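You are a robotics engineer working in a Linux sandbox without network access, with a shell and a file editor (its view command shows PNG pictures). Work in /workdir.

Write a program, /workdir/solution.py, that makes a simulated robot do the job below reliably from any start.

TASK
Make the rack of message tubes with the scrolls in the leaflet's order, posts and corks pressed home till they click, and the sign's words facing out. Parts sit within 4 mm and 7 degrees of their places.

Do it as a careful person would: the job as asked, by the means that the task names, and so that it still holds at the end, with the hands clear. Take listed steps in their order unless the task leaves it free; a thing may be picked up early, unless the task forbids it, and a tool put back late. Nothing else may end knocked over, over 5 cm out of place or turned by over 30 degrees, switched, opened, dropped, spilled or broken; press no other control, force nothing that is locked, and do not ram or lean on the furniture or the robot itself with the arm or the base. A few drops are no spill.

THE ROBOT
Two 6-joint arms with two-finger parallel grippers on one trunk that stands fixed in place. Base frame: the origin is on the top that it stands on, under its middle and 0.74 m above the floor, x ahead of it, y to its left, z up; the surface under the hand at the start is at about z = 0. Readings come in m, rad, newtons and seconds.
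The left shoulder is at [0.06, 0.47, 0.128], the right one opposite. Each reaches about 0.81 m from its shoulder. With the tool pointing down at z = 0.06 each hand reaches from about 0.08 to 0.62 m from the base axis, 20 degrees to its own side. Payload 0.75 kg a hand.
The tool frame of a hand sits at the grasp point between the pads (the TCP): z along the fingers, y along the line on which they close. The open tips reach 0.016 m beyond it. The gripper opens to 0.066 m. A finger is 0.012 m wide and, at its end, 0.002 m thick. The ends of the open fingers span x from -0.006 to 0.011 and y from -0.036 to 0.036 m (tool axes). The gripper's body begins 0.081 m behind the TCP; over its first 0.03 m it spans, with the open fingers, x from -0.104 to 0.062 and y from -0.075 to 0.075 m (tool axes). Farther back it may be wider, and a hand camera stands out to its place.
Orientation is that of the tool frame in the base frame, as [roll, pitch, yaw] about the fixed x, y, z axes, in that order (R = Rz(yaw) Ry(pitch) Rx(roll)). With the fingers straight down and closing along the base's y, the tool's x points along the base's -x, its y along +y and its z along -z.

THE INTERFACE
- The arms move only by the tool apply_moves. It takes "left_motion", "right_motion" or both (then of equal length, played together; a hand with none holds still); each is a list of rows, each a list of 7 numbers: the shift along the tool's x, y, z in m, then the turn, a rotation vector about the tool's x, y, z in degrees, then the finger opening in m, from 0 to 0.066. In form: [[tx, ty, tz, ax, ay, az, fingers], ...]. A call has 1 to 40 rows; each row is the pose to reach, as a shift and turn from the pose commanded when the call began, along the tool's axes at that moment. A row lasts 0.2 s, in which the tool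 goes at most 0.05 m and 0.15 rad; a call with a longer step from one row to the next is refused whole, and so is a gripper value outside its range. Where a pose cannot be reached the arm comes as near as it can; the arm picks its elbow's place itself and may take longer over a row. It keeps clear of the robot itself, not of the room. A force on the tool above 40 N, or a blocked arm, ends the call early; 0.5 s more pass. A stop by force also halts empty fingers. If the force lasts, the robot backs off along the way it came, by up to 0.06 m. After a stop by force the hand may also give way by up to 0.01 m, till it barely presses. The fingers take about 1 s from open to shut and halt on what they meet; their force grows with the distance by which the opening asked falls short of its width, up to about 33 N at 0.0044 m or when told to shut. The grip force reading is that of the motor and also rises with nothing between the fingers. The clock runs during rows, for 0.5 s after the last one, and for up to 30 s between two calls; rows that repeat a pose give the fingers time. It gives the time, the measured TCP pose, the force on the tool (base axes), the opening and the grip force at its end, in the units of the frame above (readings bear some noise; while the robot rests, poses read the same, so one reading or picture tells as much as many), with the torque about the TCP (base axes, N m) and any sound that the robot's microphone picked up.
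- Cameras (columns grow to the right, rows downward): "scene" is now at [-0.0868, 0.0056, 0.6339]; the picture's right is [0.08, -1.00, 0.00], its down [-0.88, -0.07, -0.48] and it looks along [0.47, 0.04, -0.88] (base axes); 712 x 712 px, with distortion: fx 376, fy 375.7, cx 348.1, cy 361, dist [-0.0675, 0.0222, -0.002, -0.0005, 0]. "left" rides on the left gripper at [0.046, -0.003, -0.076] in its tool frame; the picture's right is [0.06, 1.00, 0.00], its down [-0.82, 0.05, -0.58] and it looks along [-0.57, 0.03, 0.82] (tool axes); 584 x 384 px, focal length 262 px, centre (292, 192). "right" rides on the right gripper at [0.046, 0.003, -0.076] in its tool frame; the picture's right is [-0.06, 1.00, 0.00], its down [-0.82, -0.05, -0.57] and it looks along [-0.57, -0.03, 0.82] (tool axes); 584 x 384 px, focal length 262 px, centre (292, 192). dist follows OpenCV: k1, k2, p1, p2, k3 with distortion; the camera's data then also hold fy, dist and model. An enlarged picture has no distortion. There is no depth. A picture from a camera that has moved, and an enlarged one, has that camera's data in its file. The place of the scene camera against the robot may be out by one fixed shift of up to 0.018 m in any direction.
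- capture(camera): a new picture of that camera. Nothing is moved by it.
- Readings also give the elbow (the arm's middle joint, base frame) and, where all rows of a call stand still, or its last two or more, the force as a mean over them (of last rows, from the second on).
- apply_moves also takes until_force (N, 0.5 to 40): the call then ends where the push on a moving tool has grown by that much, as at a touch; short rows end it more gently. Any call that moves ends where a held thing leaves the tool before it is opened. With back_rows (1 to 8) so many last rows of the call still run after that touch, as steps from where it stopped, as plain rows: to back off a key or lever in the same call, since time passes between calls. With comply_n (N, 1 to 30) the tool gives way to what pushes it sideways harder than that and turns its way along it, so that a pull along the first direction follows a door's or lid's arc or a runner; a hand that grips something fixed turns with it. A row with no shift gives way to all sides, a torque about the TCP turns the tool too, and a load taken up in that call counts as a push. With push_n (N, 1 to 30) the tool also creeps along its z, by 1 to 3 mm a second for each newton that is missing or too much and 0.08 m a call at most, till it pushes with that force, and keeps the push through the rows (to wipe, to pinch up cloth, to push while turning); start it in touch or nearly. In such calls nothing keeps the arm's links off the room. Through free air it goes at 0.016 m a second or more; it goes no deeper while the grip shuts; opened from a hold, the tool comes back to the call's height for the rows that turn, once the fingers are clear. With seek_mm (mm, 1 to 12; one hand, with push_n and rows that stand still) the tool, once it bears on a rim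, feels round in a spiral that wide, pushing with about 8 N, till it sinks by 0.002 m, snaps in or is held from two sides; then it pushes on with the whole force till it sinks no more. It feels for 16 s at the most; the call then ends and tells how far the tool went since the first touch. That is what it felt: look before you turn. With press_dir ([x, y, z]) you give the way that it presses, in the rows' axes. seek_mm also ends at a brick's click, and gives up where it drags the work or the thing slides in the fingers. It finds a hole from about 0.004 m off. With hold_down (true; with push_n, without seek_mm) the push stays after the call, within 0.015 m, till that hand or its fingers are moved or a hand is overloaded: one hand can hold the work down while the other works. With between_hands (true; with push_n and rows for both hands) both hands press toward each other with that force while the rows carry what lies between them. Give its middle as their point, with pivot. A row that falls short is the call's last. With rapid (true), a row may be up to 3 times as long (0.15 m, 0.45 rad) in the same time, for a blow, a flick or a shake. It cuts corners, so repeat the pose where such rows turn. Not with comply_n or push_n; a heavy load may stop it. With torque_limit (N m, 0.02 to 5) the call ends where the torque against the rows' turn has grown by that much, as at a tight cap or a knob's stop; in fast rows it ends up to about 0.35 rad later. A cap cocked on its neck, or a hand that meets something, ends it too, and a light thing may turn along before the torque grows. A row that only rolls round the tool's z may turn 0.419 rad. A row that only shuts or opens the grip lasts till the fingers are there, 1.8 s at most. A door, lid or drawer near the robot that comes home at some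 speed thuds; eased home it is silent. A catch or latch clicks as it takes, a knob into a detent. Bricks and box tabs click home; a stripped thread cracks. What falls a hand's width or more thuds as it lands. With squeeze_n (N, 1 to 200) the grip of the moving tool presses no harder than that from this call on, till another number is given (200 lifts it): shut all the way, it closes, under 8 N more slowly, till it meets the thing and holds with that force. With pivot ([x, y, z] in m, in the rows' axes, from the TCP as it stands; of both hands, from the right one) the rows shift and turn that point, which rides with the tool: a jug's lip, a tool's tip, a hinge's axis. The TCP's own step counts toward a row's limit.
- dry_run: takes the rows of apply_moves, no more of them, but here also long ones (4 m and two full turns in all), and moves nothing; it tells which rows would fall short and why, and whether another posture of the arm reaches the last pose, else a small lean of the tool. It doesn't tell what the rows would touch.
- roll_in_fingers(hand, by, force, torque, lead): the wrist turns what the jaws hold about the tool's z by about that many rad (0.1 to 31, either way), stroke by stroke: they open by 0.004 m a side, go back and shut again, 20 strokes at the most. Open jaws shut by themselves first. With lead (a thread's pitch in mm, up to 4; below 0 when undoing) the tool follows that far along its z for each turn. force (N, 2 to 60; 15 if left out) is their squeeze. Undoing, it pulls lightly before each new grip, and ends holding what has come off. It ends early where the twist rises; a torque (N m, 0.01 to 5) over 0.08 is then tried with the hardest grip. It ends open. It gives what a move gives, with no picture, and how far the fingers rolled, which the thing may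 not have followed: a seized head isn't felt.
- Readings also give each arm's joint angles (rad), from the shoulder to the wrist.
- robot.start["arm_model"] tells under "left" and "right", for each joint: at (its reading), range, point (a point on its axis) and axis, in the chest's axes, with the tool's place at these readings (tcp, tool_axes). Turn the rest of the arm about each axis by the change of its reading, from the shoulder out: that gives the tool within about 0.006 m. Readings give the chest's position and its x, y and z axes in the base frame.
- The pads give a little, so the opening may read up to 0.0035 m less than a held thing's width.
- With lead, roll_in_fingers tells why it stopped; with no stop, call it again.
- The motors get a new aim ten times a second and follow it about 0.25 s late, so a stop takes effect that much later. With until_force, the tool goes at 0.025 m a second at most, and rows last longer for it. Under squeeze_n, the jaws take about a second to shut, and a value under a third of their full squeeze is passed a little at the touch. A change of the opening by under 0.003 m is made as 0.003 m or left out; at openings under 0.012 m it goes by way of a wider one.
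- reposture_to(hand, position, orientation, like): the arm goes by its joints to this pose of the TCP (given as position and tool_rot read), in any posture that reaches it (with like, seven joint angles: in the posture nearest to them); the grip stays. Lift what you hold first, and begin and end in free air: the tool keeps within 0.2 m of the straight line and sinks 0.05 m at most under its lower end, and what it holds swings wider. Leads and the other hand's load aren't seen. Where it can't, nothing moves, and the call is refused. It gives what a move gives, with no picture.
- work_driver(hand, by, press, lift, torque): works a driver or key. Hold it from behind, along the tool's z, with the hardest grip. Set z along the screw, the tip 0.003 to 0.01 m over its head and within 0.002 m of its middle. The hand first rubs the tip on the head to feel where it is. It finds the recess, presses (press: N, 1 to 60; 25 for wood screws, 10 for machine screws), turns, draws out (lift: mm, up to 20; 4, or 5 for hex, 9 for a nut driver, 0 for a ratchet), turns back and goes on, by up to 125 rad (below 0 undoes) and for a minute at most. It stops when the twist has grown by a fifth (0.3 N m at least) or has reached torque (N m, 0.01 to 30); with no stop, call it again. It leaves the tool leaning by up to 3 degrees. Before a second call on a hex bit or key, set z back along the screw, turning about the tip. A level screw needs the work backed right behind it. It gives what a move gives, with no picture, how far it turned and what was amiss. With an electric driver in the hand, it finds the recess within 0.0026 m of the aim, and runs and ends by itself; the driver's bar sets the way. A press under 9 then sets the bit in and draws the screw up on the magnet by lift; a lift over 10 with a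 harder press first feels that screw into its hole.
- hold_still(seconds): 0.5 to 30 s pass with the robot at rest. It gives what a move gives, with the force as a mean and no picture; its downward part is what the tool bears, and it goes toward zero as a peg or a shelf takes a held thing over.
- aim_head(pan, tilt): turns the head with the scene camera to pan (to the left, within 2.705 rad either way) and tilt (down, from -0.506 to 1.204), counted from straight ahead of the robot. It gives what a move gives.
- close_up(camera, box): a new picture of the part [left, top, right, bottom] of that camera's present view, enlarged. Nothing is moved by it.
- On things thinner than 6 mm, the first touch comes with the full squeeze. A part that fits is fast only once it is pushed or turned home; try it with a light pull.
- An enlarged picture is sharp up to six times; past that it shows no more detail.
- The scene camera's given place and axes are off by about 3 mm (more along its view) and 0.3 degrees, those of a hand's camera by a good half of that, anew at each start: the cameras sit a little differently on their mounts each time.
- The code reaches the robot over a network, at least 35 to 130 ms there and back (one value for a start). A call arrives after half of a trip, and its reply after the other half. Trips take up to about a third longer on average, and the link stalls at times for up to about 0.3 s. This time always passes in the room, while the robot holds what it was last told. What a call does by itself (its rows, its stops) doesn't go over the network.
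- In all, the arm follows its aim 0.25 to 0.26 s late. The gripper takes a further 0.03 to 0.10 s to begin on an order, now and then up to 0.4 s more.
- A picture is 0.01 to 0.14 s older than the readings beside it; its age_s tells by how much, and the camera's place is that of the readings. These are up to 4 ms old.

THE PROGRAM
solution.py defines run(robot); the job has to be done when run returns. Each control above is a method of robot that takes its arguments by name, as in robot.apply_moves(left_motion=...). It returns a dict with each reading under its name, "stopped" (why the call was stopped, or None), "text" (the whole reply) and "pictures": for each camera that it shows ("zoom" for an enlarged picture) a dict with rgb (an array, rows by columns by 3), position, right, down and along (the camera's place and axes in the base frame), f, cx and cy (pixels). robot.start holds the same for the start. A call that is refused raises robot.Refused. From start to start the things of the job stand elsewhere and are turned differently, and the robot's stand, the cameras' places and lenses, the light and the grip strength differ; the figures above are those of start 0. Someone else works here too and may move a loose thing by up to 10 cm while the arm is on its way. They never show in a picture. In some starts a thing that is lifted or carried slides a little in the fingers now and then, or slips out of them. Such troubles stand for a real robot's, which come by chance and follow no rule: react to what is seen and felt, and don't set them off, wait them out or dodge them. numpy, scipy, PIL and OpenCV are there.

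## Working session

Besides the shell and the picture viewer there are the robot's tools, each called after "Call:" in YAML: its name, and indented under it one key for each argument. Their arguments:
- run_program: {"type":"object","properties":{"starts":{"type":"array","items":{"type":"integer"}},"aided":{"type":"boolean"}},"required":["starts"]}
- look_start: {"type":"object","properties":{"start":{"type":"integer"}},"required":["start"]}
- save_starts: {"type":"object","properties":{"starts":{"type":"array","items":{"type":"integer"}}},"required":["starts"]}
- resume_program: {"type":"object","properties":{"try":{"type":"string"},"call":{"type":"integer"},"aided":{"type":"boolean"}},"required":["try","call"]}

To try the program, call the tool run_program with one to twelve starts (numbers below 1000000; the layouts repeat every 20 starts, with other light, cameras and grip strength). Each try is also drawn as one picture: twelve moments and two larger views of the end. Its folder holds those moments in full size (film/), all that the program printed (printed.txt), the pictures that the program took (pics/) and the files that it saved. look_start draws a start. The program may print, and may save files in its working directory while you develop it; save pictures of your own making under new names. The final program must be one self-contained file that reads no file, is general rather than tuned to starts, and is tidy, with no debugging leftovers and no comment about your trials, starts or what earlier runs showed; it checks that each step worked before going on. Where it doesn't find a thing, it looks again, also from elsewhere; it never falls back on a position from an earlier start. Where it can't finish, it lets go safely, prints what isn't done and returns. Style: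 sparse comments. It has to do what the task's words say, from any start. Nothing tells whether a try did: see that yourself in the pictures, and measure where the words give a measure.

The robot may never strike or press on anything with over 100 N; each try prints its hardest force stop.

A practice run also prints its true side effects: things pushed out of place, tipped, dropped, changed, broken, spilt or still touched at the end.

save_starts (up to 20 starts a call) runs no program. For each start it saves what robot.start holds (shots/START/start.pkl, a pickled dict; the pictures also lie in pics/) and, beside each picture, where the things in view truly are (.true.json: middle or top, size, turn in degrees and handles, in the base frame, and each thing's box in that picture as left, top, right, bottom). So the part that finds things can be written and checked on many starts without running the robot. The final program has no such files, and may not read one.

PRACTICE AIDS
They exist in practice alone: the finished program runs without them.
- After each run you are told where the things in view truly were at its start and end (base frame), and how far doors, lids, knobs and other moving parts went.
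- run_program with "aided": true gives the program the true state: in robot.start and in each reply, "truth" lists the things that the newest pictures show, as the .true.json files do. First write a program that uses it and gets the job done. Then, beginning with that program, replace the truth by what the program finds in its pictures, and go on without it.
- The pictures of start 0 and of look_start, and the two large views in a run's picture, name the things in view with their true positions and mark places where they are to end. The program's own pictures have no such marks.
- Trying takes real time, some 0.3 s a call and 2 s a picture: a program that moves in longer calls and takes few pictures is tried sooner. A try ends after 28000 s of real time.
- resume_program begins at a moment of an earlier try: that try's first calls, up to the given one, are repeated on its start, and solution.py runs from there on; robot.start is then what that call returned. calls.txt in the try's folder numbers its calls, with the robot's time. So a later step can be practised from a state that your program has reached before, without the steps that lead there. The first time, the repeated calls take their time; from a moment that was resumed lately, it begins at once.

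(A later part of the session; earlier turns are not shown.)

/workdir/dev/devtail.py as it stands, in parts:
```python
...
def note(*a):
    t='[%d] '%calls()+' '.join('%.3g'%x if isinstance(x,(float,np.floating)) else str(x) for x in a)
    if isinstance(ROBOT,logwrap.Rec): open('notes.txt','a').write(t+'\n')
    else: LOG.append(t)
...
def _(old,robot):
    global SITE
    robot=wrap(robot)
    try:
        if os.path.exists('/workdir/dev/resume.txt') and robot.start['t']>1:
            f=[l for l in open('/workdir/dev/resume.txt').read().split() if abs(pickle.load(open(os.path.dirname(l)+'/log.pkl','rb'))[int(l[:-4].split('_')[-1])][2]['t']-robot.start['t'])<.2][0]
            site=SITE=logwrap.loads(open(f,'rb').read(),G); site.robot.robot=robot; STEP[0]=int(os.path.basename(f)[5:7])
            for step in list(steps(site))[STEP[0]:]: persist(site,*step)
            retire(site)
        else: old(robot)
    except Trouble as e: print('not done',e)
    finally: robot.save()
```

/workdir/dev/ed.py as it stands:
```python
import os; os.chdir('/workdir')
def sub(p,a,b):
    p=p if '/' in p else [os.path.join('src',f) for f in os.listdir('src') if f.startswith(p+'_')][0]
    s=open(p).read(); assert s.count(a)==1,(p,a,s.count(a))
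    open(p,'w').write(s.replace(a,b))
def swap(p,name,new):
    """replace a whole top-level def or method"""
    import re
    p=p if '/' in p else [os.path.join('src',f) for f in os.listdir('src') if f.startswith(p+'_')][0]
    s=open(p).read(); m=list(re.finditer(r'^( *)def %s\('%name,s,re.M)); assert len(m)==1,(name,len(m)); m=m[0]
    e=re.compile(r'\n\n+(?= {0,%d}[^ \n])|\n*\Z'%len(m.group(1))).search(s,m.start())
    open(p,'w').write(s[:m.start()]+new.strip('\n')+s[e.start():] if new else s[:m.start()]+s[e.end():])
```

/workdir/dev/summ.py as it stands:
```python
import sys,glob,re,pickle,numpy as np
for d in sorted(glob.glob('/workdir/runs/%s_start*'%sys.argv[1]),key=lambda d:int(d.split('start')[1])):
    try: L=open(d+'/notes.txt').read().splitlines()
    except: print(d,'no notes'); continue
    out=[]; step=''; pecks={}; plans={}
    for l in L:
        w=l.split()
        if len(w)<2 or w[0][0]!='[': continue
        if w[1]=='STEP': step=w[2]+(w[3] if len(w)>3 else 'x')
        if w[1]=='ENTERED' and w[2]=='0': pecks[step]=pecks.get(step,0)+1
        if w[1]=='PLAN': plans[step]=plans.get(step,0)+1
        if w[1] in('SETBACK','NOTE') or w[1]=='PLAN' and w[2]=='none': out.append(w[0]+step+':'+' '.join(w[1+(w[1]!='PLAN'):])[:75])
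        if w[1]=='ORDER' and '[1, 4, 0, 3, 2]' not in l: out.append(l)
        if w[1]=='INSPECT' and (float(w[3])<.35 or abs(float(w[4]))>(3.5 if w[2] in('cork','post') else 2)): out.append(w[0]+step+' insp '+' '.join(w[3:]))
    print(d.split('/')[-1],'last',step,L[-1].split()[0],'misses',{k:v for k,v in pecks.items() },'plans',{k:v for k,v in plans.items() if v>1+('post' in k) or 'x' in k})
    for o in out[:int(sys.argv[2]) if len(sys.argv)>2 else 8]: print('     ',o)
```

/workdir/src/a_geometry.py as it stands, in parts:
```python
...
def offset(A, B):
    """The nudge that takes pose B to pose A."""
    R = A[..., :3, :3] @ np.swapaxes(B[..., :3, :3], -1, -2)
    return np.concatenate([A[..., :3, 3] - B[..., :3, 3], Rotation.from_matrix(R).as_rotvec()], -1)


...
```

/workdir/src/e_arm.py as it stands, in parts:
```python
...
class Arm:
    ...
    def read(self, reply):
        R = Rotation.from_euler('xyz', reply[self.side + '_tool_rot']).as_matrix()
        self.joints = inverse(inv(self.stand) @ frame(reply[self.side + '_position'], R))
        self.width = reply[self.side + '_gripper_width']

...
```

Call:
run_program:
  starts: [34,35,37,38,19,21,29]
  aided: true

```text
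start 34: the program ran to its end; ended at 974 s after 680 calls; force stops 0; side effects: none; picture: runs/023_start34/film.png
truly, at the start (base frame, m): rack top plate middle [0.27, -0.035, 0.021], turned -90.0 degrees; message tube middle [0.363, 0.263, 0.053], turned 83.0 degrees; pink message scroll middle [0.437, -0.342, 0.046], turned -90.0 degrees; message tube middle [0.336, 0.201, 0.053], turned -121.0 degrees; yellow message scroll middle [0.437, -0.201, 0.046], turned -90.0 degrees; message tube middle [0.497, 0.24, 0.053], turned 37.0 degrees; green message scroll middle [0.437, -0.389, 0.046], turned -90.0 degrees; message tube middle [0.505, 0.147, 0.053], turned 39.0 degrees; blue message scroll middle [0.437, -0.248, 0.046], turned -90.0 degrees; message tube middle [0.501, -0.078, 0.053], turned 175.0 degrees; purple message scroll middle [0.437, -0.295, 0.046], turned -90.0 degrees; rack sign middle [0.27, -0.275, 0.025], turned -90.0 degrees; rack post middle [0.24, 0.133, 0.019], turned 116.0 degrees; rack post middle [0.178, 0.061, 0.009], turned 167.0 degrees; cork stopper middle [0.503, 0.358, 0.021], turned -151.0 degrees; cork stopper middle [0.39, 0.348, 0.021], turned -84.0 degrees
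truly, at the end (base frame, m): rack top plate middle [0.391, -0.036, 0.069], turned -90.0 degrees; message tube middle [0.389, 0.005, 0.063], turned 53.0 degrees; pink message scroll middle [0.393, 0.044, 0.057], turned -37.0 degrees; message tube middle [0.39, 0.044, 0.063], turned -140.0 degrees; yellow message scroll middle [0.387, 0.002, 0.057], turned -11.0 degrees; message tube middle [0.39, -0.036, 0.063], turned 7.0 degrees; green message scroll middle [0.392, -0.036, 0.057], turned -67.0 degrees; message tube middle [0.39, -0.076, 0.063], turned 10.0 degrees; blue message scroll middle [0.391, -0.076, 0.057], turned -63.0 degrees; message tube middle [0.391, -0.115, 0.063], turned -175.0 degrees; purple message scroll middle [0.39, -0.115, 0.057], turned -47.0 degrees; rack sign middle [0.357, -0.036, 0.035], turned -90.0 degrees; rack post middle [0.39, 0.075, 0.051], turned -99.0 degrees; rack post middle [0.39, -0.145, 0.051], turned -47.0 degrees; cork stopper middle [0.39, 0.044, 0.107], turned 154.0 degrees; cork stopper middle [0.389, 0.005, 0.107], turned -125.0 degrees

start 35: the program crashed; ended at 723 s after 512 calls; force stops 0; side effects: none; picture: runs/023_start35/film.png
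truly, at the start (base frame, m): rack top plate middle [0.27, -0.035, 0.021], turned -90.0 degrees; message tube middle [0.491, 0.279, 0.053], turned 70.0 degrees; pink message scroll middle [0.437, -0.342, 0.046], turned -90.0 degrees; message tube middle [0.333, 0.416, 0.012], turned 0.0 degrees; yellow message scroll middle [0.437, -0.201, 0.046], turned -90.0 degrees; message tube middle [0.505, 0.419, 0.012], turned 178.0 degrees; green message scroll middle [0.437, -0.389, 0.046], turned -90.0 degrees; message tube middle [0.506, 0.08, 0.053], turned 3.0 degrees; blue message scroll middle [0.437, -0.248, 0.046], turned -90.0 degrees; message tube middle [0.346, 0.153, 0.053], turned 57.0 degrees; purple message scroll middle [0.437, -0.295, 0.046], turned -90.0 degrees; rack sign middle [0.27, -0.275, 0.025], turned -90.0 degrees; rack post middle [0.185, 0.257, 0.013], turned -137.0 degrees; rack post middle [0.206, 0.191, 0.019], turned 131.0 degrees; cork stopper middle [0.318, 0.27, 0.021], turned 149.0 degrees; cork stopper middle [0.51, 0.202, 0.021], turned 34.0 degrees
truly, at the end (base frame, m): rack top plate middle [0.386, -0.034, 0.069], turned -90.0 degrees; message tube middle [0.387, -0.074, 0.063], turned 20.0 degrees; pink message scroll middle [0.385, 0.046, 0.057], turned -35.0 degrees; message tube middle [0.386, 0.006, 0.063], turned -174.0 degrees; yellow message scroll middle [0.387, 0.005, 0.057], turned -59.0 degrees; message tube middle [0.386, 0.045, 0.063], turned 7.0 degrees; green message scroll middle [0.387, -0.034, 0.057], turned -35.0 degrees; message tube middle [0.387, -0.114, 0.063], turned -18.0 degrees; blue message scroll middle [0.385, -0.073, 0.057], turned -93.0 degrees; message tube middle [0.387, -0.034, 0.063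], turned 47.0 degrees; purple message scroll middle [0.386, -0.114, 0.057], turned -64.0 degrees; rack sign middle [0.27, -0.275, 0.025], turned -90.0 degrees; rack post middle [0.386, -0.144, 0.051], turned -170.0 degrees; rack post middle [0.386, 0.076, 0.051], turned -86.0 degrees; cork stopper middle [0.386, 0.045, 0.107], turned 90.0 degrees; cork stopper middle [0.386, 0.006, 0.107], turned 3.0 degrees
 in _
    else: old(robot)
          ~~~^^^^^^^
  File "solution.py", line 2020, in run
    persist(site, *step)
    ~~~~~~~^^^^^^^^^^^^^
  File "solution.py", line 2047, in <lambda>
    new=lambda *a,**k: f(old,*a,**k)
                       ~^^^^^^^^^^^^
  File "solution.py", line 2120, in _
    return old(site,action,*a)
  File "solution.py", line 1983, in persist
    return action(site, *arguments)
  File "solution.py", line 1918, in install
    MOUNT[kind](site, fetch(site, kind, hue, approach(site, kind, y), CARE[kind]), y)
                      ~~~~~^^^^^^^^^^^^^^^^^^^^^^^^^^^^^^^^^^^^^^^^^^^^^^^^^^^^^^
  File "solution.py", line 1669, in fetch
    arm = things[0].kind == kind and move(site, things, goal, care, site.attempt > 1)
                                     ~~~~^^^^^^^^^^^^^^^^^^^^^^^^^^^^^^^^^^^^^^^^^^^^
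  File "solution.py", line 1645, in move
    _, thing, arm, hold, pose = plan(site, things, goal, care, regrip and things[0].bearer in site.arms)
                                ~~~~^^^^^^^^^^^^^^^^^^^^^^^^^^^^^^^^^^^^^^^^^^^^^^^^^^^^^^^^^^^^^^^^^^^^
  File "solution.py", line 2047, in <lambda>
    new=lambda *a,**k: f(old,*a,**k)
                       ~^^^^^^^^^^^^
  File "solution.py", line 2080, in _
    t=time.process_time(); r=old(site,things,goal,*a,**k)
                             ~~~^^^^^^^^^^^^^^^^^^^^^^^^^
  File "solution.py", line 1253, in plan
    picks = np.array([site.space(t).rate(arms, t, t.pose, holds)[0] for t in things])
                      ~~~~~~~~~~~~~~~~~~^^^^^^^^^^^^^^^^^^^^^^^^
  File "solution.py", line 1183, in rate
    cost = np.array(cost) + sum(2 * np.exp(-((offset(tools, T) * [25, 25, 15, 5, 5, 3]) ** 2).sum(-1)) for T in self.mishaps)
                            ~~~^^^^^^^^^^^^^^^^^^^^^^^^^^^^^^^^^^^^^^^^^^^^^^^^^^^^^^^^^^^^^^^^^^^^^^^^^^^^^^^^^^^^^^^^^^^^^^
  File "solution.py", line 1183, in <genexpr>
    cost = np.array(cost) + sum(2 * np.exp(-((offset(tools, T) * [25, 25, 15, 5, 5, 3]) ** 2).sum(-1)) for T in self.mishaps)
                                              ~~~~~~^^^^^^^^^^
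  File "solution.py", line 65, in offset
    return np.concatenate([A[..., :3, 3] - B[..., :3, 3], Rotation.from_matrix(R).as_rotvec()], -1)
                                                          ~~~~~~~~~~~~~~~~~~~~^^^
  File "scipy/spatial/transform/_rotation.pyx", line 1128, in scipy.spatial.transform._rotation.Rotation.from_matrix
ValueError: Expected `matrix` to have shape (3, 3) or (N, 3, 3), got (21, 36, 3, 3)

start 37: the program crashed; ended at 872 s after 632 calls; force stops 0; side effects: none; picture: runs/023_start37/film.png
truly, at the start (base frame, m): rack top plate middle [0.27, 0.015, 0.021], turned -90.0 degrees; message tube middle [0.526, 0.468, 0.012], turned 176.0 degrees; pink message scroll middle [0.437, -0.292, 0.046], turned -90.0 degrees; message tube middle [0.434, 0.469, 0.012], turned 0.0 degrees; yellow message scroll middle [0.437, -0.151, 0.046], turned -90.0 degrees; message tube middle [0.344, 0.413, 0.053], turned -117.0 degrees; green message scroll middle [0.437, -0.339, 0.046], turned -90.0 degrees; message tube middle [0.399, 0.225, 0.053], turned -113.0 degrees; blue message scroll middle [0.437, -0.198, 0.046], turned -90.0 degrees; message tube middle [0.487, 0.146, 0.053], turned -147.0 degrees; purple message scroll middle [0.437, -0.245, 0.046], turned -90.0 degrees; rack sign middle [0.27, -0.225, 0.025], turned -90.0 degrees; rack post middle [0.187, 0.097, 0.013], turned 118.0 degrees; rack post middle [0.212, 0.297, 0.019], turned 161.0 degrees; cork stopper middle [0.385, 0.303, 0.021], turned 21.0 degrees; cork stopper middle [0.52, 0.294, 0.021], turned 70.0 degrees
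truly, at the end (base frame, m): rack top plate middle [0.388, 0.015, 0.069], turned -90.0 degrees; message tube middle [0.388, 0.095, 0.063], turned -84.0 degrees; pink message scroll middle [0.39, 0.096, 0.057], turned 60.0 degrees; message tube middle [0.388, 0.055, 0.063], turned 170.0 degrees; yellow message scroll middle [0.388, 0.057, 0.057], turned -60.0 degrees; message tube middle [0.387, 0.016, 0.063], turned -168.0 degrees; green message scroll middle [0.388, 0.017, 0.057], turned -46.0 degrees; message tube middle [0.389, -0.025, 0.063], turned -133.0 degrees; blue message scroll middle [0.39, -0.025, 0.057], turned -56.0 degrees; message tube middle [0.389, -0.065, 0.063], turned -167.0 degrees; purple message scroll middle [0.387, -0.064, 0.057], turned -71.0 degrees; rack sign middle [0.27, -0.225, 0.025], turned -90.0 degrees; rack post middle [0.388, -0.095, 0.051], turned -158.0 degrees; rack post middle [0.388, 0.125, 0.051], turned -12.0 degrees; cork stopper middle [0.388, 0.055, 0.107], turned -5.0 degrees; cork stopper middle [0.388, 0.095, 0.107], turned 21.0 degrees
, in _
    else: old(robot)
          ~~~^^^^^^^
  File "solution.py", line 2020, in run
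    persist(site, *step)
    ~~~~~~~^^^^^^^^^^^^^
  File "solution.py", line 2047, in <lambda>
    new=lambda *a,**k: f(old,*a,**k)
                       ~^^^^^^^^^^^^
  File "solution.py", line 2120, in _
    return old(site,action,*a)
  File "solution.py", line 1983, in persist
    return action(site, *arguments)
  File "solution.py", line 1918, in install
    MOUNT[kind](site, fetch(site, kind, hue, approach(site, kind, y), CARE[kind]), y)
                      ~~~~~^^^^^^^^^^^^^^^^^^^^^^^^^^^^^^^^^^^^^^^^^^^^^^^^^^^^^^
  File "solution.py", line 1669, in fetch
    arm = things[0].kind == kind and move(site, things, goal, care, site.attempt > 1)
                                     ~~~~^^^^^^^^^^^^^^^^^^^^^^^^^^^^^^^^^^^^^^^^^^^^
  File "solution.py", line 1645, in move
    _, thing, arm, hold, pose = plan(site, things, goal, care, regrip and things[0].bearer in site.arms)
                                ~~~~^^^^^^^^^^^^^^^^^^^^^^^^^^^^^^^^^^^^^^^^^^^^^^^^^^^^^^^^^^^^^^^^^^^^
  File "solution.py", line 2047, in <lambda>
    new=lambda *a,**k: f(old,*a,**k)
                       ~^^^^^^^^^^^^
  File "solution.py", line 2080, in _
    t=time.process_time(); r=old(site,things,goal,*a,**k)
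                             ~~~^^^^^^^^^^^^^^^^^^^^^^^^^
  File "solution.py", line 1253, in plan
    picks = np.array([site.space(t).rate(arms, t, t.pose, holds)[0] for t in things])
                      ~~~~~~~~~~~~~~~~~~^^^^^^^^^^^^^^^^^^^^^^^^
  File "solution.py", line 1183, in rate
    cost = np.array(cost) + sum(2 * np.exp(-((offset(tools, T) * [25, 25, 15, 5, 5, 3]) ** 2).sum(-1)) for T in self.mishaps)
                            ~~~^^^^^^^^^^^^^^^^^^^^^^^^^^^^^^^^^^^^^^^^^^^^^^^^^^^^^^^^^^^^^^^^^^^^^^^^^^^^^^^^^^^^^^^^^^^^^^
  File "solution.py", line 1183, in <genexpr>
    cost = np.array(cost) + sum(2 * np.exp(-((offset(tools, T) * [25, 25, 15, 5, 5, 3]) ** 2).sum(-1)) for T in self.mishaps)
                                              ~~~~~~^^^^^^^^^^
  File "solution.py", line 65, in offset
    return np.concatenate([A[..., :3, 3] - B[..., :3, 3], Rotation.from_matrix(R).as_rotvec()], -1)
                                                          ~~~~~~~~~~~~~~~~~~~~^^^
  File "scipy/spatial/transform/_rotation.pyx", line 1128, in scipy.spatial.transform._rotation.Rotation.from_matrix
ValueError: Expected `matrix` to have shape (3, 3) or (N, 3, 3), got (14, 1, 3, 3)

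start 38: the program crashed; ended at 836 s after 619 calls; force stops 0; side effects: none; picture: runs/023_start38/film.png
truly, at the start (base frame, m): rack top plate middle [0.22, 0.015, 0.021], turned -90.0 degrees; message tube middle [0.434, 0.363, 0.053], turned 150.0 degrees; pink message scroll middle [0.387, -0.292, 0.046], turned -90.0 degrees; message tube middle [0.29, 0.307, 0.053], turned 58.0 degrees; yellow message scroll middle [0.387, -0.151, 0.046], turned -90.0 degrees; message tube middle [0.352, 0.27, 0.053], turned 57.0 degrees; green message scroll middle [0.387, -0.339, 0.046], turned -90.0 degrees; message tube middle [0.305, 0.182, 0.053], turned 116.0 degrees; blue message scroll middle [0.387, -0.198, 0.046], turned -90.0 degrees; message tube middle [0.428, 0.216, 0.053], turned 106.0 degrees; purple message scroll middle [0.387, -0.245, 0.046], turned -90.0 degrees; rack sign middle [0.22, -0.225, 0.025], turned -90.0 degrees; rack post middle [0.146, 0.306, 0.016], turned 143.0 degrees; rack post middle [0.167, 0.052, 0.019], turned -165.0 degrees; cork stopper middle [0.379, 0.425, 0.011], turned 48.0 degrees; cork stopper middle [0.269, 0.251, 0.021], turned -124.0 degrees
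truly, at the end (base frame, m): rack top plate middle [0.339, 0.017, 0.069], turned -89.0 degrees; message tube middle [0.336, 0.097, 0.063], turned 90.0 degrees; pink message scroll middle [0.336, 0.097, 0.057], turned 158.0 degrees; message tube middle [0.337, 0.058, 0.063], turned 19.0 degrees; yellow message scroll middle [0.336, 0.059, 0.057], turned -59.0 degrees; message tube middle [0.338, 0.018, 0.063], turned 28.0 degrees; green message scroll middle [0.339, 0.019, 0.057], turned -74.0 degrees; message tube middle [0.341, -0.063, 0.063], turned 107.0 degrees; blue message scroll middle [0.338, -0.022, 0.057], turned -81.0 degrees; message tube middle [0.339, -0.024, 0.063], turned 78.0 degrees; purple message scroll middle [0.338, -0.062, 0.057], turned -79.0 degrees; rack sign middle [0.22, -0.225, 0.025], turned -90.0 degrees; rack post middle [0.337, 0.127, 0.051], turned -18.0 degrees; rack post middle [0.341, -0.093, 0.051], turned 136.0 degrees; cork stopper middle [0.337, 0.058, 0.107], turned 89.0 degrees; cork stopper middle [0.336, 0.097, 0.107], turned -122.0 degrees
, in _
    else: old(robot)
          ~~~^^^^^^^
  File "solution.py", line 2020, in run
    persist(site, *step)
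    ~~~~~~~^^^^^^^^^^^^^
  File "solution.py", line 2047, in <lambda>
    new=lambda *a,**k: f(old,*a,**k)
                       ~^^^^^^^^^^^^
  File "solution.py", line 2120, in _
    return old(site,action,*a)
  File "solution.py", line 1983, in persist
    return action(site, *arguments)
  File "solution.py", line 1918, in install
    MOUNT[kind](site, fetch(site, kind, hue, approach(site, kind, y), CARE[kind]), y)
                      ~~~~~^^^^^^^^^^^^^^^^^^^^^^^^^^^^^^^^^^^^^^^^^^^^^^^^^^^^^^
  File "solution.py", line 1669, in fetch
    arm = things[0].kind == kind and move(site, things, goal, care, site.attempt > 1)
                                     ~~~~^^^^^^^^^^^^^^^^^^^^^^^^^^^^^^^^^^^^^^^^^^^^
  File "solution.py", line 1645, in move
    _, thing, arm, hold, pose = plan(site, things, goal, care, regrip and things[0].bearer in site.arms)
                                ~~~~^^^^^^^^^^^^^^^^^^^^^^^^^^^^^^^^^^^^^^^^^^^^^^^^^^^^^^^^^^^^^^^^^^^^
  File "solution.py", line 2047, in <lambda>
    new=lambda *a,**k: f(old,*a,**k)
                       ~^^^^^^^^^^^^
  File "solution.py", line 2080, in _
    t=time.process_time(); r=old(site,things,goal,*a,**k)
                             ~~~^^^^^^^^^^^^^^^^^^^^^^^^^
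  File "solution.py", line 1253, in plan
    picks = np.array([site.space(t).rate(arms, t, t.pose, holds)[0] for t in things])
                      ~~~~~~~~~~~~~~~~~~^^^^^^^^^^^^^^^^^^^^^^^^
  File "solution.py", line 1183, in rate
    cost = np.array(cost) + sum(2 * np.exp(-((offset(tools, T) * [25, 25, 15, 5, 5, 3]) ** 2).sum(-1)) for T in self.mishaps)
                            ~~~^^^^^^^^^^^^^^^^^^^^^^^^^^^^^^^^^^^^^^^^^^^^^^^^^^^^^^^^^^^^^^^^^^^^^^^^^^^^^^^^^^^^^^^^^^^^^^
  File "solution.py", line 1183, in <genexpr>
    cost = np.array(cost) + sum(2 * np.exp(-((offset(tools, T) * [25, 25, 15, 5, 5, 3]) ** 2).sum(-1)) for T in self.mishaps)
                                              ~~~~~~^^^^^^^^^^
  File "solution.py", line 65, in offset
    return np.concatenate([A[..., :3, 3] - B[..., :3, 3], Rotation.from_matrix(R).as_rotvec()], -1)
                                                          ~~~~~~~~~~~~~~~~~~~~^^^
  File "scipy/spatial/transform/_rotation.pyx", line 1128, in scipy.spatial.transform._rotation.Rotation.from_matrix
ValueError: Expected `matrix` to have shape (3, 3) or (N, 3, 3), got (14, 1, 3, 3)

start 19: the program crashed; ended at 450 s after 314 calls; force stops 0; side effects: none; picture: runs/023_start19/film.png
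truly, at the start (base frame, m): rack top plate middle [0.27, 0.015, 0.021], turned -90.0 degrees; message tube middle [0.321, 0.412, 0.053], turned 175.0 degrees; pink message scroll middle [0.437, -0.292, 0.046], turned -90.0 degrees; message tube middle [0.364, 0.253, 0.053], turned 73.0 degrees; yellow message scroll middle [0.437, -0.151, 0.046], turned -90.0 degrees; message tube middle [0.394, 0.316, 0.053], turned 6.0 degrees; green message scroll middle [0.437, -0.339, 0.046], turned -90.0 degrees; message tube middle [0.476, 0.081, 0.053], turned 39.0 degrees; blue message scroll middle [0.437, -0.198, 0.046], turned -90.0 degrees; message tube middle [0.472, 0.128, 0.053], turned 169.0 degrees; purple message scroll middle [0.437, -0.245, 0.046], turned -90.0 degrees; rack sign middle [0.27, -0.225, 0.025], turned -90.0 degrees; rack post middle [0.262, 0.254, 0.019], turned -156.0 degrees; rack post middle [0.227, 0.25, 0.019], turned 0.0 degrees; cork stopper middle [0.521, 0.365, 0.021], turned 136.0 degrees; cork stopper middle [0.502, 0.286, 0.021], turned 18.0 degrees
truly, at the end (base frame, m): rack top plate middle [0.387, 0.014, 0.069], turned -90.0 degrees; message tube middle [0.387, -0.026, 0.063], turned 120.0 degrees; pink message scroll middle [0.437, -0.292, 0.046], turned -90.0 degrees; message tube middle [0.387, 0.054, 0.063], turned 45.0 degrees; yellow message scroll middle [0.437, -0.151, 0.046], turned -90.0 degrees; message tube middle [0.387, 0.014, 0.063], turned -33.0 degrees; green message scroll middle [0.437, -0.339, 0.046], turned -90.0 degrees; message tube middle [0.388, 0.094, 0.063], turned 17.0 degrees; blue message scroll middle [0.437, -0.198, 0.046], turned -90.0 degrees; message tube middle [0.386, -0.067, 0.063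], turned 149.0 degrees; purple message scroll middle [0.437, -0.245, 0.046], turned -90.0 degrees; rack sign middle [0.27, -0.225, 0.025], turned -90.0 degrees; rack post middle [0.388, 0.124, 0.051], turned -95.0 degrees; rack post middle [0.387, -0.096, 0.051], turned 67.0 degrees; cork stopper middle [0.521, 0.365, 0.021], turned 136.0 degrees; cork stopper middle [0.502, 0.286, 0.021], turned 18.0 degrees
 in _
    else: old(robot)
          ~~~^^^^^^^
  File "solution.py", line 2020, in run
    persist(site, *step)
    ~~~~~~~^^^^^^^^^^^^^
  File "solution.py", line 2047, in <lambda>
    new=lambda *a,**k: f(old,*a,**k)
                       ~^^^^^^^^^^^^
  File "solution.py", line 2120, in _
    return old(site,action,*a)
  File "solution.py", line 1983, in persist
    return action(site, *arguments)
  File "solution.py", line 1918, in install
    MOUNT[kind](site, fetch(site, kind, hue, approach(site, kind, y), CARE[kind]), y)
                      ~~~~~^^^^^^^^^^^^^^^^^^^^^^^^^^^^^^^^^^^^^^^^^^^^^^^^^^^^^^
  File "solution.py", line 1669, in fetch
    arm = things[0].kind == kind and move(site, things, goal, care, site.attempt > 1)
                                     ~~~~^^^^^^^^^^^^^^^^^^^^^^^^^^^^^^^^^^^^^^^^^^^^
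  File "solution.py", line 1645, in move
    _, thing, arm, hold, pose = plan(site, things, goal, care, regrip and things[0].bearer in site.arms)
                                ~~~~^^^^^^^^^^^^^^^^^^^^^^^^^^^^^^^^^^^^^^^^^^^^^^^^^^^^^^^^^^^^^^^^^^^^
  File "solution.py", line 2047, in <lambda>
    new=lambda *a,**k: f(old,*a,**k)
                       ~^^^^^^^^^^^^
  File "solution.py", line 2080, in _
    t=time.process_time(); r=old(site,things,goal,*a,**k)
                             ~~~^^^^^^^^^^^^^^^^^^^^^^^^^
  File "solution.py", line 1253, in plan
    picks = np.array([site.space(t).rate(arms, t, t.pose, holds)[0] for t in things])
                      ~~~~~~~~~~~~~~~~~~^^^^^^^^^^^^^^^^^^^^^^^^
  File "solution.py", line 1183, in rate
    cost = np.array(cost) + sum(2 * np.exp(-((offset(tools, T) * [25, 25, 15, 5, 5, 3]) ** 2).sum(-1)) for T in self.mishaps)
                            ~~~^^^^^^^^^^^^^^^^^^^^^^^^^^^^^^^^^^^^^^^^^^^^^^^^^^^^^^^^^^^^^^^^^^^^^^^^^^^^^^^^^^^^^^^^^^^^^^
  File "solution.py", line 1183, in <genexpr>
    cost = np.array(cost) + sum(2 * np.exp(-((offset(tools, T) * [25, 25, 15, 5, 5, 3]) ** 2).sum(-1)) for T in self.mishaps)
                                              ~~~~~~^^^^^^^^^^
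  File "solution.py", line 65, in offset
    return np.concatenate([A[..., :3, 3] - B[..., :3, 3], Rotation.from_matrix(R).as_rotvec()], -1)
                                                          ~~~~~~~~~~~~~~~~~~~~^^^
  File "scipy/spatial/transform/_rotation.pyx", line 1128, in scipy.spatial.transform._rotation.Rotation.from_matrix
ValueError: Expected `matrix` to have shape (3, 3) or (N, 3, 3), got (21, 36, 3, 3)

start 21: the program crashed; ended at 829 s after 629 calls; force stops 0; side effects: none; picture: runs/023_start21/film.png
truly, at the start (base frame, m): rack top plate middle [0.27, 0.015, 0.021], turned -90.0 degrees; message tube middle [0.371, 0.306, 0.053], turned -169.0 degrees; pink message scroll middle [0.437, -0.292, 0.046], turned -90.0 degrees; message tube middle [0.489, 0.397, 0.053], turned 82.0 degrees; yellow message scroll middle [0.437, -0.151, 0.046], turned -90.0 degrees; message tube middle [0.351, 0.247, 0.053], turned 26.0 degrees; green message scroll middle [0.437, -0.339, 0.046], turned -90.0 degrees; message tube middle [0.483, 0.153, 0.053], turned 164.0 degrees; blue message scroll middle [0.437, -0.198, 0.046], turned -90.0 degrees; message tube middle [0.5, 0.091, 0.053], turned 12.0 degrees; purple message scroll middle [0.437, -0.245, 0.046], turned -90.0 degrees; rack sign middle [0.27, -0.225, 0.025], turned -90.0 degrees; rack post middle [0.277, 0.167, 0.019], turned 40.0 degrees; rack post middle [0.268, 0.212, 0.019], turned 153.0 degrees; cork stopper middle [0.501, 0.347, 0.021], turned 47.0 degrees; cork stopper middle [0.351, 0.386, 0.021], turned 54.0 degrees
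truly, at the end (base frame, m): rack top plate middle [0.387, 0.017, 0.069], turned -90.0 degrees; message tube middle [0.387, -0.023, 0.063], turned 160.0 degrees; pink message scroll middle [0.389, 0.099, 0.057], turned 60.0 degrees; message tube middle [0.387, -0.063, 0.063], turned 32.0 degrees; yellow message scroll middle [0.389, 0.06, 0.057], turned -59.0 degrees; message tube middle [0.386, 0.018, 0.063], turned 5.0 degrees; green message scroll middle [0.387, 0.021, 0.057], turned -61.0 degrees; message tube middle [0.387, 0.059, 0.063], turned 144.0 degrees; blue message scroll middle [0.387, -0.021, 0.057], turned -49.0 degrees; message tube middle [0.387, 0.099, 0.063], turned 1.0 degrees; purple message scroll middle [0.386, -0.062, 0.057], turned -71.0 degrees; rack sign middle [0.27, -0.225, 0.025], turned -90.0 degrees; rack post middle [0.386, 0.128, 0.051], turned -95.0 degrees; rack post middle [0.387, -0.092, 0.051], turned 134.0 degrees; cork stopper middle [0.386, 0.018, 0.107], turned -5.0 degrees; cork stopper middle [0.387, 0.059, 0.107], turned 4.0 degrees
, in _
    else: old(robot)
          ~~~^^^^^^^
  File "solution.py", line 2020, in run
    persist(site, *step)
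    ~~~~~~~^^^^^^^^^^^^^
  File "solution.py", line 2047, in <lambda>
    new=lambda *a,**k: f(old,*a,**k)
                       ~^^^^^^^^^^^^
  File "solution.py", line 2120, in _
    return old(site,action,*a)
  File "solution.py", line 1983, in persist
    return action(site, *arguments)
  File "solution.py", line 1918, in install
    MOUNT[kind](site, fetch(site, kind, hue, approach(site, kind, y), CARE[kind]), y)
                      ~~~~~^^^^^^^^^^^^^^^^^^^^^^^^^^^^^^^^^^^^^^^^^^^^^^^^^^^^^^
  File "solution.py", line 1669, in fetch
    arm = things[0].kind == kind and move(site, things, goal, care, site.attempt > 1)
                                     ~~~~^^^^^^^^^^^^^^^^^^^^^^^^^^^^^^^^^^^^^^^^^^^^
  File "solution.py", line 1645, in move
    _, thing, arm, hold, pose = plan(site, things, goal, care, regrip and things[0].bearer in site.arms)
                                ~~~~^^^^^^^^^^^^^^^^^^^^^^^^^^^^^^^^^^^^^^^^^^^^^^^^^^^^^^^^^^^^^^^^^^^^
  File "solution.py", line 2047, in <lambda>
    new=lambda *a,**k: f(old,*a,**k)
                       ~^^^^^^^^^^^^
  File "solution.py", line 2080, in _
    t=time.process_time(); r=old(site,things,goal,*a,**k)
                             ~~~^^^^^^^^^^^^^^^^^^^^^^^^^
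  File "solution.py", line 1253, in plan
    picks = np.array([site.space(t).rate(arms, t, t.pose, holds)[0] for t in things])
                      ~~~~~~~~~~~~~~~~~~^^^^^^^^^^^^^^^^^^^^^^^^
  File "solution.py", line 1183, in rate
    cost = np.array(cost) + sum(2 * np.exp(-((offset(tools, T) * [25, 25, 15, 5, 5, 3]) ** 2).sum(-1)) for T in self.mishaps)
                            ~~~^^^^^^^^^^^^^^^^^^^^^^^^^^^^^^^^^^^^^^^^^^^^^^^^^^^^^^^^^^^^^^^^^^^^^^^^^^^^^^^^^^^^^^^^^^^^^^
  File "solution.py", line 1183, in <genexpr>
    cost = np.array(cost) + sum(2 * np.exp(-((offset(tools, T) * [25, 25, 15, 5, 5, 3]) ** 2).sum(-1)) for T in self.mishaps)
                                              ~~~~~~^^^^^^^^^^
  File "solution.py", line 65, in offset
    return np.concatenate([A[..., :3, 3] - B[..., :3, 3], Rotation.from_matrix(R).as_rotvec()], -1)
                                                          ~~~~~~~~~~~~~~~~~~~~^^^
  File "scipy/spatial/transform/_rotation.pyx", line 1128, in scipy.spatial.transform._rotation.Rotation.from_matrix
ValueError: Expected `matrix` to have shape (3, 3) or (N, 3, 3), got (14, 1, 3, 3)

start 29: the program crashed; ended at 944 s after 697 calls; force stops 0; side effects: none; picture: runs/023_start29/film.png
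truly, at the start (base frame, m): rack top plate middle [0.27, 0.015, 0.021], turned -90.0 degrees; message tube middle [0.577, 0.259, 0.012], turned -95.0 degrees; pink message scroll middle [0.437, -0.292, 0.046], turned -90.0 degrees; message tube middle [0.32, 0.429, 0.043], turned -52.0 degrees; yellow message scroll middle [0.437, -0.151, 0.046], turned -90.0 degrees; message tube middle [0.583, 0.329, 0.012], turned 90.0 degrees; green message scroll middle [0.437, -0.339, 0.046], turned -90.0 degrees; message tube middle [0.508, 0.199, 0.053], turned 150.0 degrees; blue message scroll middle [0.437, -0.198, 0.046], turned -90.0 degrees; message tube middle [0.398, 0.204, 0.053], turned 42.0 degrees; purple message scroll middle [0.437, -0.245, 0.046], turned -90.0 degrees; rack sign middle [0.27, -0.225, 0.025], turned -90.0 degrees; rack post middle [0.167, 0.254, 0.009], turned 170.0 degrees; rack post middle [0.258, 0.315, 0.019], turned 58.0 degrees; cork stopper middle [0.363, 0.317, 0.021], turned 38.0 degrees; cork stopper middle [0.325, 0.271, 0.021], turned 105.0 degrees
truly, at the end (base frame, m): rack top plate middle [0.388, 0.015, 0.069], turned -90.0 degrees; message tube middle [0.388, 0.096, 0.063], turned 146.0 degrees; pink message scroll middle [0.389, 0.096, 0.057], turned 58.0 degrees; message tube middle [0.388, -0.024, 0.063], turned -103.0 degrees; yellow message scroll middle [0.389, 0.058, 0.057], turned -60.0 degrees; message tube middle [0.388, 0.056, 0.063], turned -32.0 degrees; green message scroll middle [0.388, 0.017, 0.057], turned -70.0 degrees; message tube middle [0.388, 0.016, 0.063], turned 120.0 degrees; blue message scroll middle [0.388, -0.025, 0.057], turned -57.0 degrees; message tube middle [0.388, -0.065, 0.063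], turned 22.0 degrees; purple message scroll middle [0.389, -0.065, 0.057], turned -70.0 degrees; rack sign middle [0.27, -0.225, 0.025], turned -90.0 degrees; rack post middle [0.388, 0.126, 0.051], turned -5.0 degrees; rack post middle [0.387, -0.094, 0.051], turned 148.0 degrees; cork stopper middle [0.388, 0.056, 0.107], turned 9.0 degrees; cork stopper middle [0.388, 0.096, 0.107], turned 67.0 degrees
, in _
    else: old(robot)
          ~~~^^^^^^^
  File "solution.py", line 2020, in run
    persist(site, *step)
    ~~~~~~~^^^^^^^^^^^^^
  File "solution.py", line 2047, in <lambda>
    new=lambda *a,**k: f(old,*a,**k)
                       ~^^^^^^^^^^^^
  File "solution.py", line 2120, in _
    return old(site,action,*a)
  File "solution.py", line 1983, in persist
    return action(site, *arguments)
  File "solution.py", line 1918, in install
    MOUNT[kind](site, fetch(site, kind, hue, approach(site, kind, y), CARE[kind]), y)
                      ~~~~~^^^^^^^^^^^^^^^^^^^^^^^^^^^^^^^^^^^^^^^^^^^^^^^^^^^^^^
  File "solution.py", line 1669, in fetch
    arm = things[0].kind == kind and move(site, things, goal, care, site.attempt > 1)
                                     ~~~~^^^^^^^^^^^^^^^^^^^^^^^^^^^^^^^^^^^^^^^^^^^^
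  File "solution.py", line 1645, in move
    _, thing, arm, hold, pose = plan(site, things, goal, care, regrip and things[0].bearer in site.arms)
                                ~~~~^^^^^^^^^^^^^^^^^^^^^^^^^^^^^^^^^^^^^^^^^^^^^^^^^^^^^^^^^^^^^^^^^^^^
  File "solution.py", line 2047, in <lambda>
    new=lambda *a,**k: f(old,*a,**k)
                       ~^^^^^^^^^^^^
  File "solution.py", line 2080, in _
    t=time.process_time(); r=old(site,things,goal,*a,**k)
                             ~~~^^^^^^^^^^^^^^^^^^^^^^^^^
  File "solution.py", line 1253, in plan
    picks = np.array([site.space(t).rate(arms, t, t.pose, holds)[0] for t in things])
                      ~~~~~~~~~~~~~~~~~~^^^^^^^^^^^^^^^^^^^^^^^^
  File "solution.py", line 1183, in rate
    cost = np.array(cost) + sum(2 * np.exp(-((offset(tools, T) * [25, 25, 15, 5, 5, 3]) ** 2).sum(-1)) for T in self.mishaps)
                            ~~~^^^^^^^^^^^^^^^^^^^^^^^^^^^^^^^^^^^^^^^^^^^^^^^^^^^^^^^^^^^^^^^^^^^^^^^^^^^^^^^^^^^^^^^^^^^^^^
  File "solution.py", line 1183, in <genexpr>
    cost = np.array(cost) + sum(2 * np.exp(-((offset(tools, T) * [25, 25, 15, 5, 5, 3]) ** 2).sum(-1)) for T in self.mishaps)
                                              ~~~~~~^^^^^^^^^^
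  File "solution.py", line 65, in offset
    return np.concatenate([A[..., :3, 3] - B[..., :3, 3], Rotation.from_matrix(R).as_rotvec()], -1)
                                                          ~~~~~~~~~~~~~~~~~~~~^^^
  File "scipy/spatial/transform/_rotation.pyx", line 1128, in scipy.spatial.transform._rotation.Rotation.from_matrix
ValueError: Expected `matrix` to have shape (3, 3) or (N, 3, 3), got (14, 1, 3, 3)
```

```bash
cd /workdir && export OMP_NUM_THREADS=1 OPENBLAS_NUM_THREADS=1 && cat > /tmp/e.py <<'E'
exec(open('/workdir/dev/ed.py').read())
sub('f',"""        cost = np.array(cost) + sum(2 * np.exp(-((offset(tools, T) * [25, 25, 15, 5, 5, 3]) ** 2).sum(-1)) for T in self.mishaps)
""","""        cost = np.array(cost) + sum(2 * np.exp(-(((tools - T) * [2.5, 2.5, 4, 18]) ** 2).sum((-1, -2))) for T in self.mishaps)
""")
s=open('/workdir/dev/devtail.py').read()
s=s.replace("""    except Trouble as e: print('not done',e)
""","""    except Trouble as e: print('not done',e)
    except logwrap.Done: raise
    except Exception as e: note(traceback.format_exc()); print('CRASH',repr(e)[:200])
""")
open('/workdir/dev/devtail.py','w').write(s)
E
python3 /tmp/e.py; python3 dev/summ.py 023 12 | cut -c1-160; for s in 35 37 38 19 21 29; do echo == $s; grep -B6 -m1 RECOVER runs/023_start$s/notes.txt | sed -E 's/ +/ /g' | cut -c1-140; done
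```

```text
023_start19 last 10scroll [314] misses {} plans {}
      [278]10scroll:the right arm has no straight way there
023_start21 last 20sign [629] misses {} plans {'1post': 3, '3x': 1, '20sign': 4}
      [577]19cork insp 0 0.983
      [594]20sign:PLAN none sign
      [594]20sign:PLAN none sign
      [594]20sign:PLAN none sign
      [594]20sign:PLAN none sign
      [594]20sign:the sign can't be gripped as it is needed
023_start29 last 20sign [697] misses {'18cork': 2} plans {'2post': 3, '8tube': 2, '9tube': 2, '20sign': 4}
      [662]20sign:PLAN none sign
      [662]20sign:PLAN none sign
      [662]20sign:PLAN none sign
      [662]20sign:PLAN none sign
      [662]20sign:the sign can't be gripped as it is needed
023_start34 last 20sign [676] misses {} plans {'2post': 4, '19cork': 3}
      [87]2post:no room for the left hand with the post
023_start35 last 17cork [512] misses {} plans {}
      [474]17cork:the cork is not where it was
023_start37 last 20sign [632] misses {} plans {'2post': 3, '20sign': 4}
      [597]20sign:PLAN none sign
      [597]20sign:PLAN none sign
      [597]20sign:PLAN none sign
      [597]20sign:PLAN none sign
      [597]20sign:the sign can't be gripped as it is needed
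023_start38 last 20sign [619] misses {'2post': 1} plans {'20sign': 4}
      [587]20sign:PLAN none sign
      [587]20sign:PLAN none sign
      [587]20sign:PLAN none sign
      [587]20sign:PLAN none sign
      [587]20sign:the sign can't be gripped as it is needed
== 35
[469] STEP 17 cork 0
[469] PLAN cork cost 1.04 right from [ 6. -378.6 20.1] up 1.0 pitch 12 goal cpu 0.3
[474] fit cork r7 [-2.6 -0.4 0.2 0.3 -0.2 0. ] 0.31 
[474] fit cork r7 [ 5.6 -0. -0.1 0.2 -0.2 0. ] 0.224 
[474] ENDS cork up 1.0 0.546 0.186 
[474] SETBACK the cork is not where it was
[474] RECOVER
== 37
[597] STEP 20 sign 0
[597] PLAN none sign
[597] PLAN none sign
[597] PLAN none sign
[597] PLAN none sign
[597] SETBACK the sign can't be gripped as it is needed
[597] RECOVER
== 38
[587] STEP 20 sign 0
[587] PLAN none sign
[587] PLAN none sign
[587] PLAN none sign
[587] PLAN none sign
[587] SETBACK the sign can't be gripped as it is needed
[587] RECOVER
== 19
[274] fit tube r8 [ 0.4 -0.3 -0. -1.1 4.7 -0. ] 0.624 
[274] INSPECT tube 1 -0.0384
[274] STEP 10 scroll 0.08
[274] PLAN scroll cost 1.86 right from [ 72. -307. 46.1] up 1.0 pitch 42 goal cpu 0.2
[278] fit scroll r7 [ 0.5 0.1 0.3 7.1 13.4 0. ] 0.838 
[278] SETBACK the right arm has no straight way there
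[278] RECOVER
== 21
[572] bear 7 [-0.7 -1.3 -8.4 -6.4 5.7 2.9] F [-5.1, -6.9, 7.2] 
[572] LETGO cork [-0.7 -1.3 -1.4]
[574] grip 35 34.9
[577] fit base r5 [-0.2 -0. 0.5 0.5 1.7 0.1] 0.722 
[577] fit cork r8 [ 0.1 -0.6 1. 12.8 -25.6 -0. ] 0.718 
[577] INSPECT cork 0 0.983
[577] RECOVER
== 29
[662] STEP 20 sign 0
[662] PLAN none sign
[662] PLAN none sign
[662] PLAN none sign
[662] PLAN none sign
[662] SETBACK the sign can't be gripped as it is needed
[662] RECOVER
```

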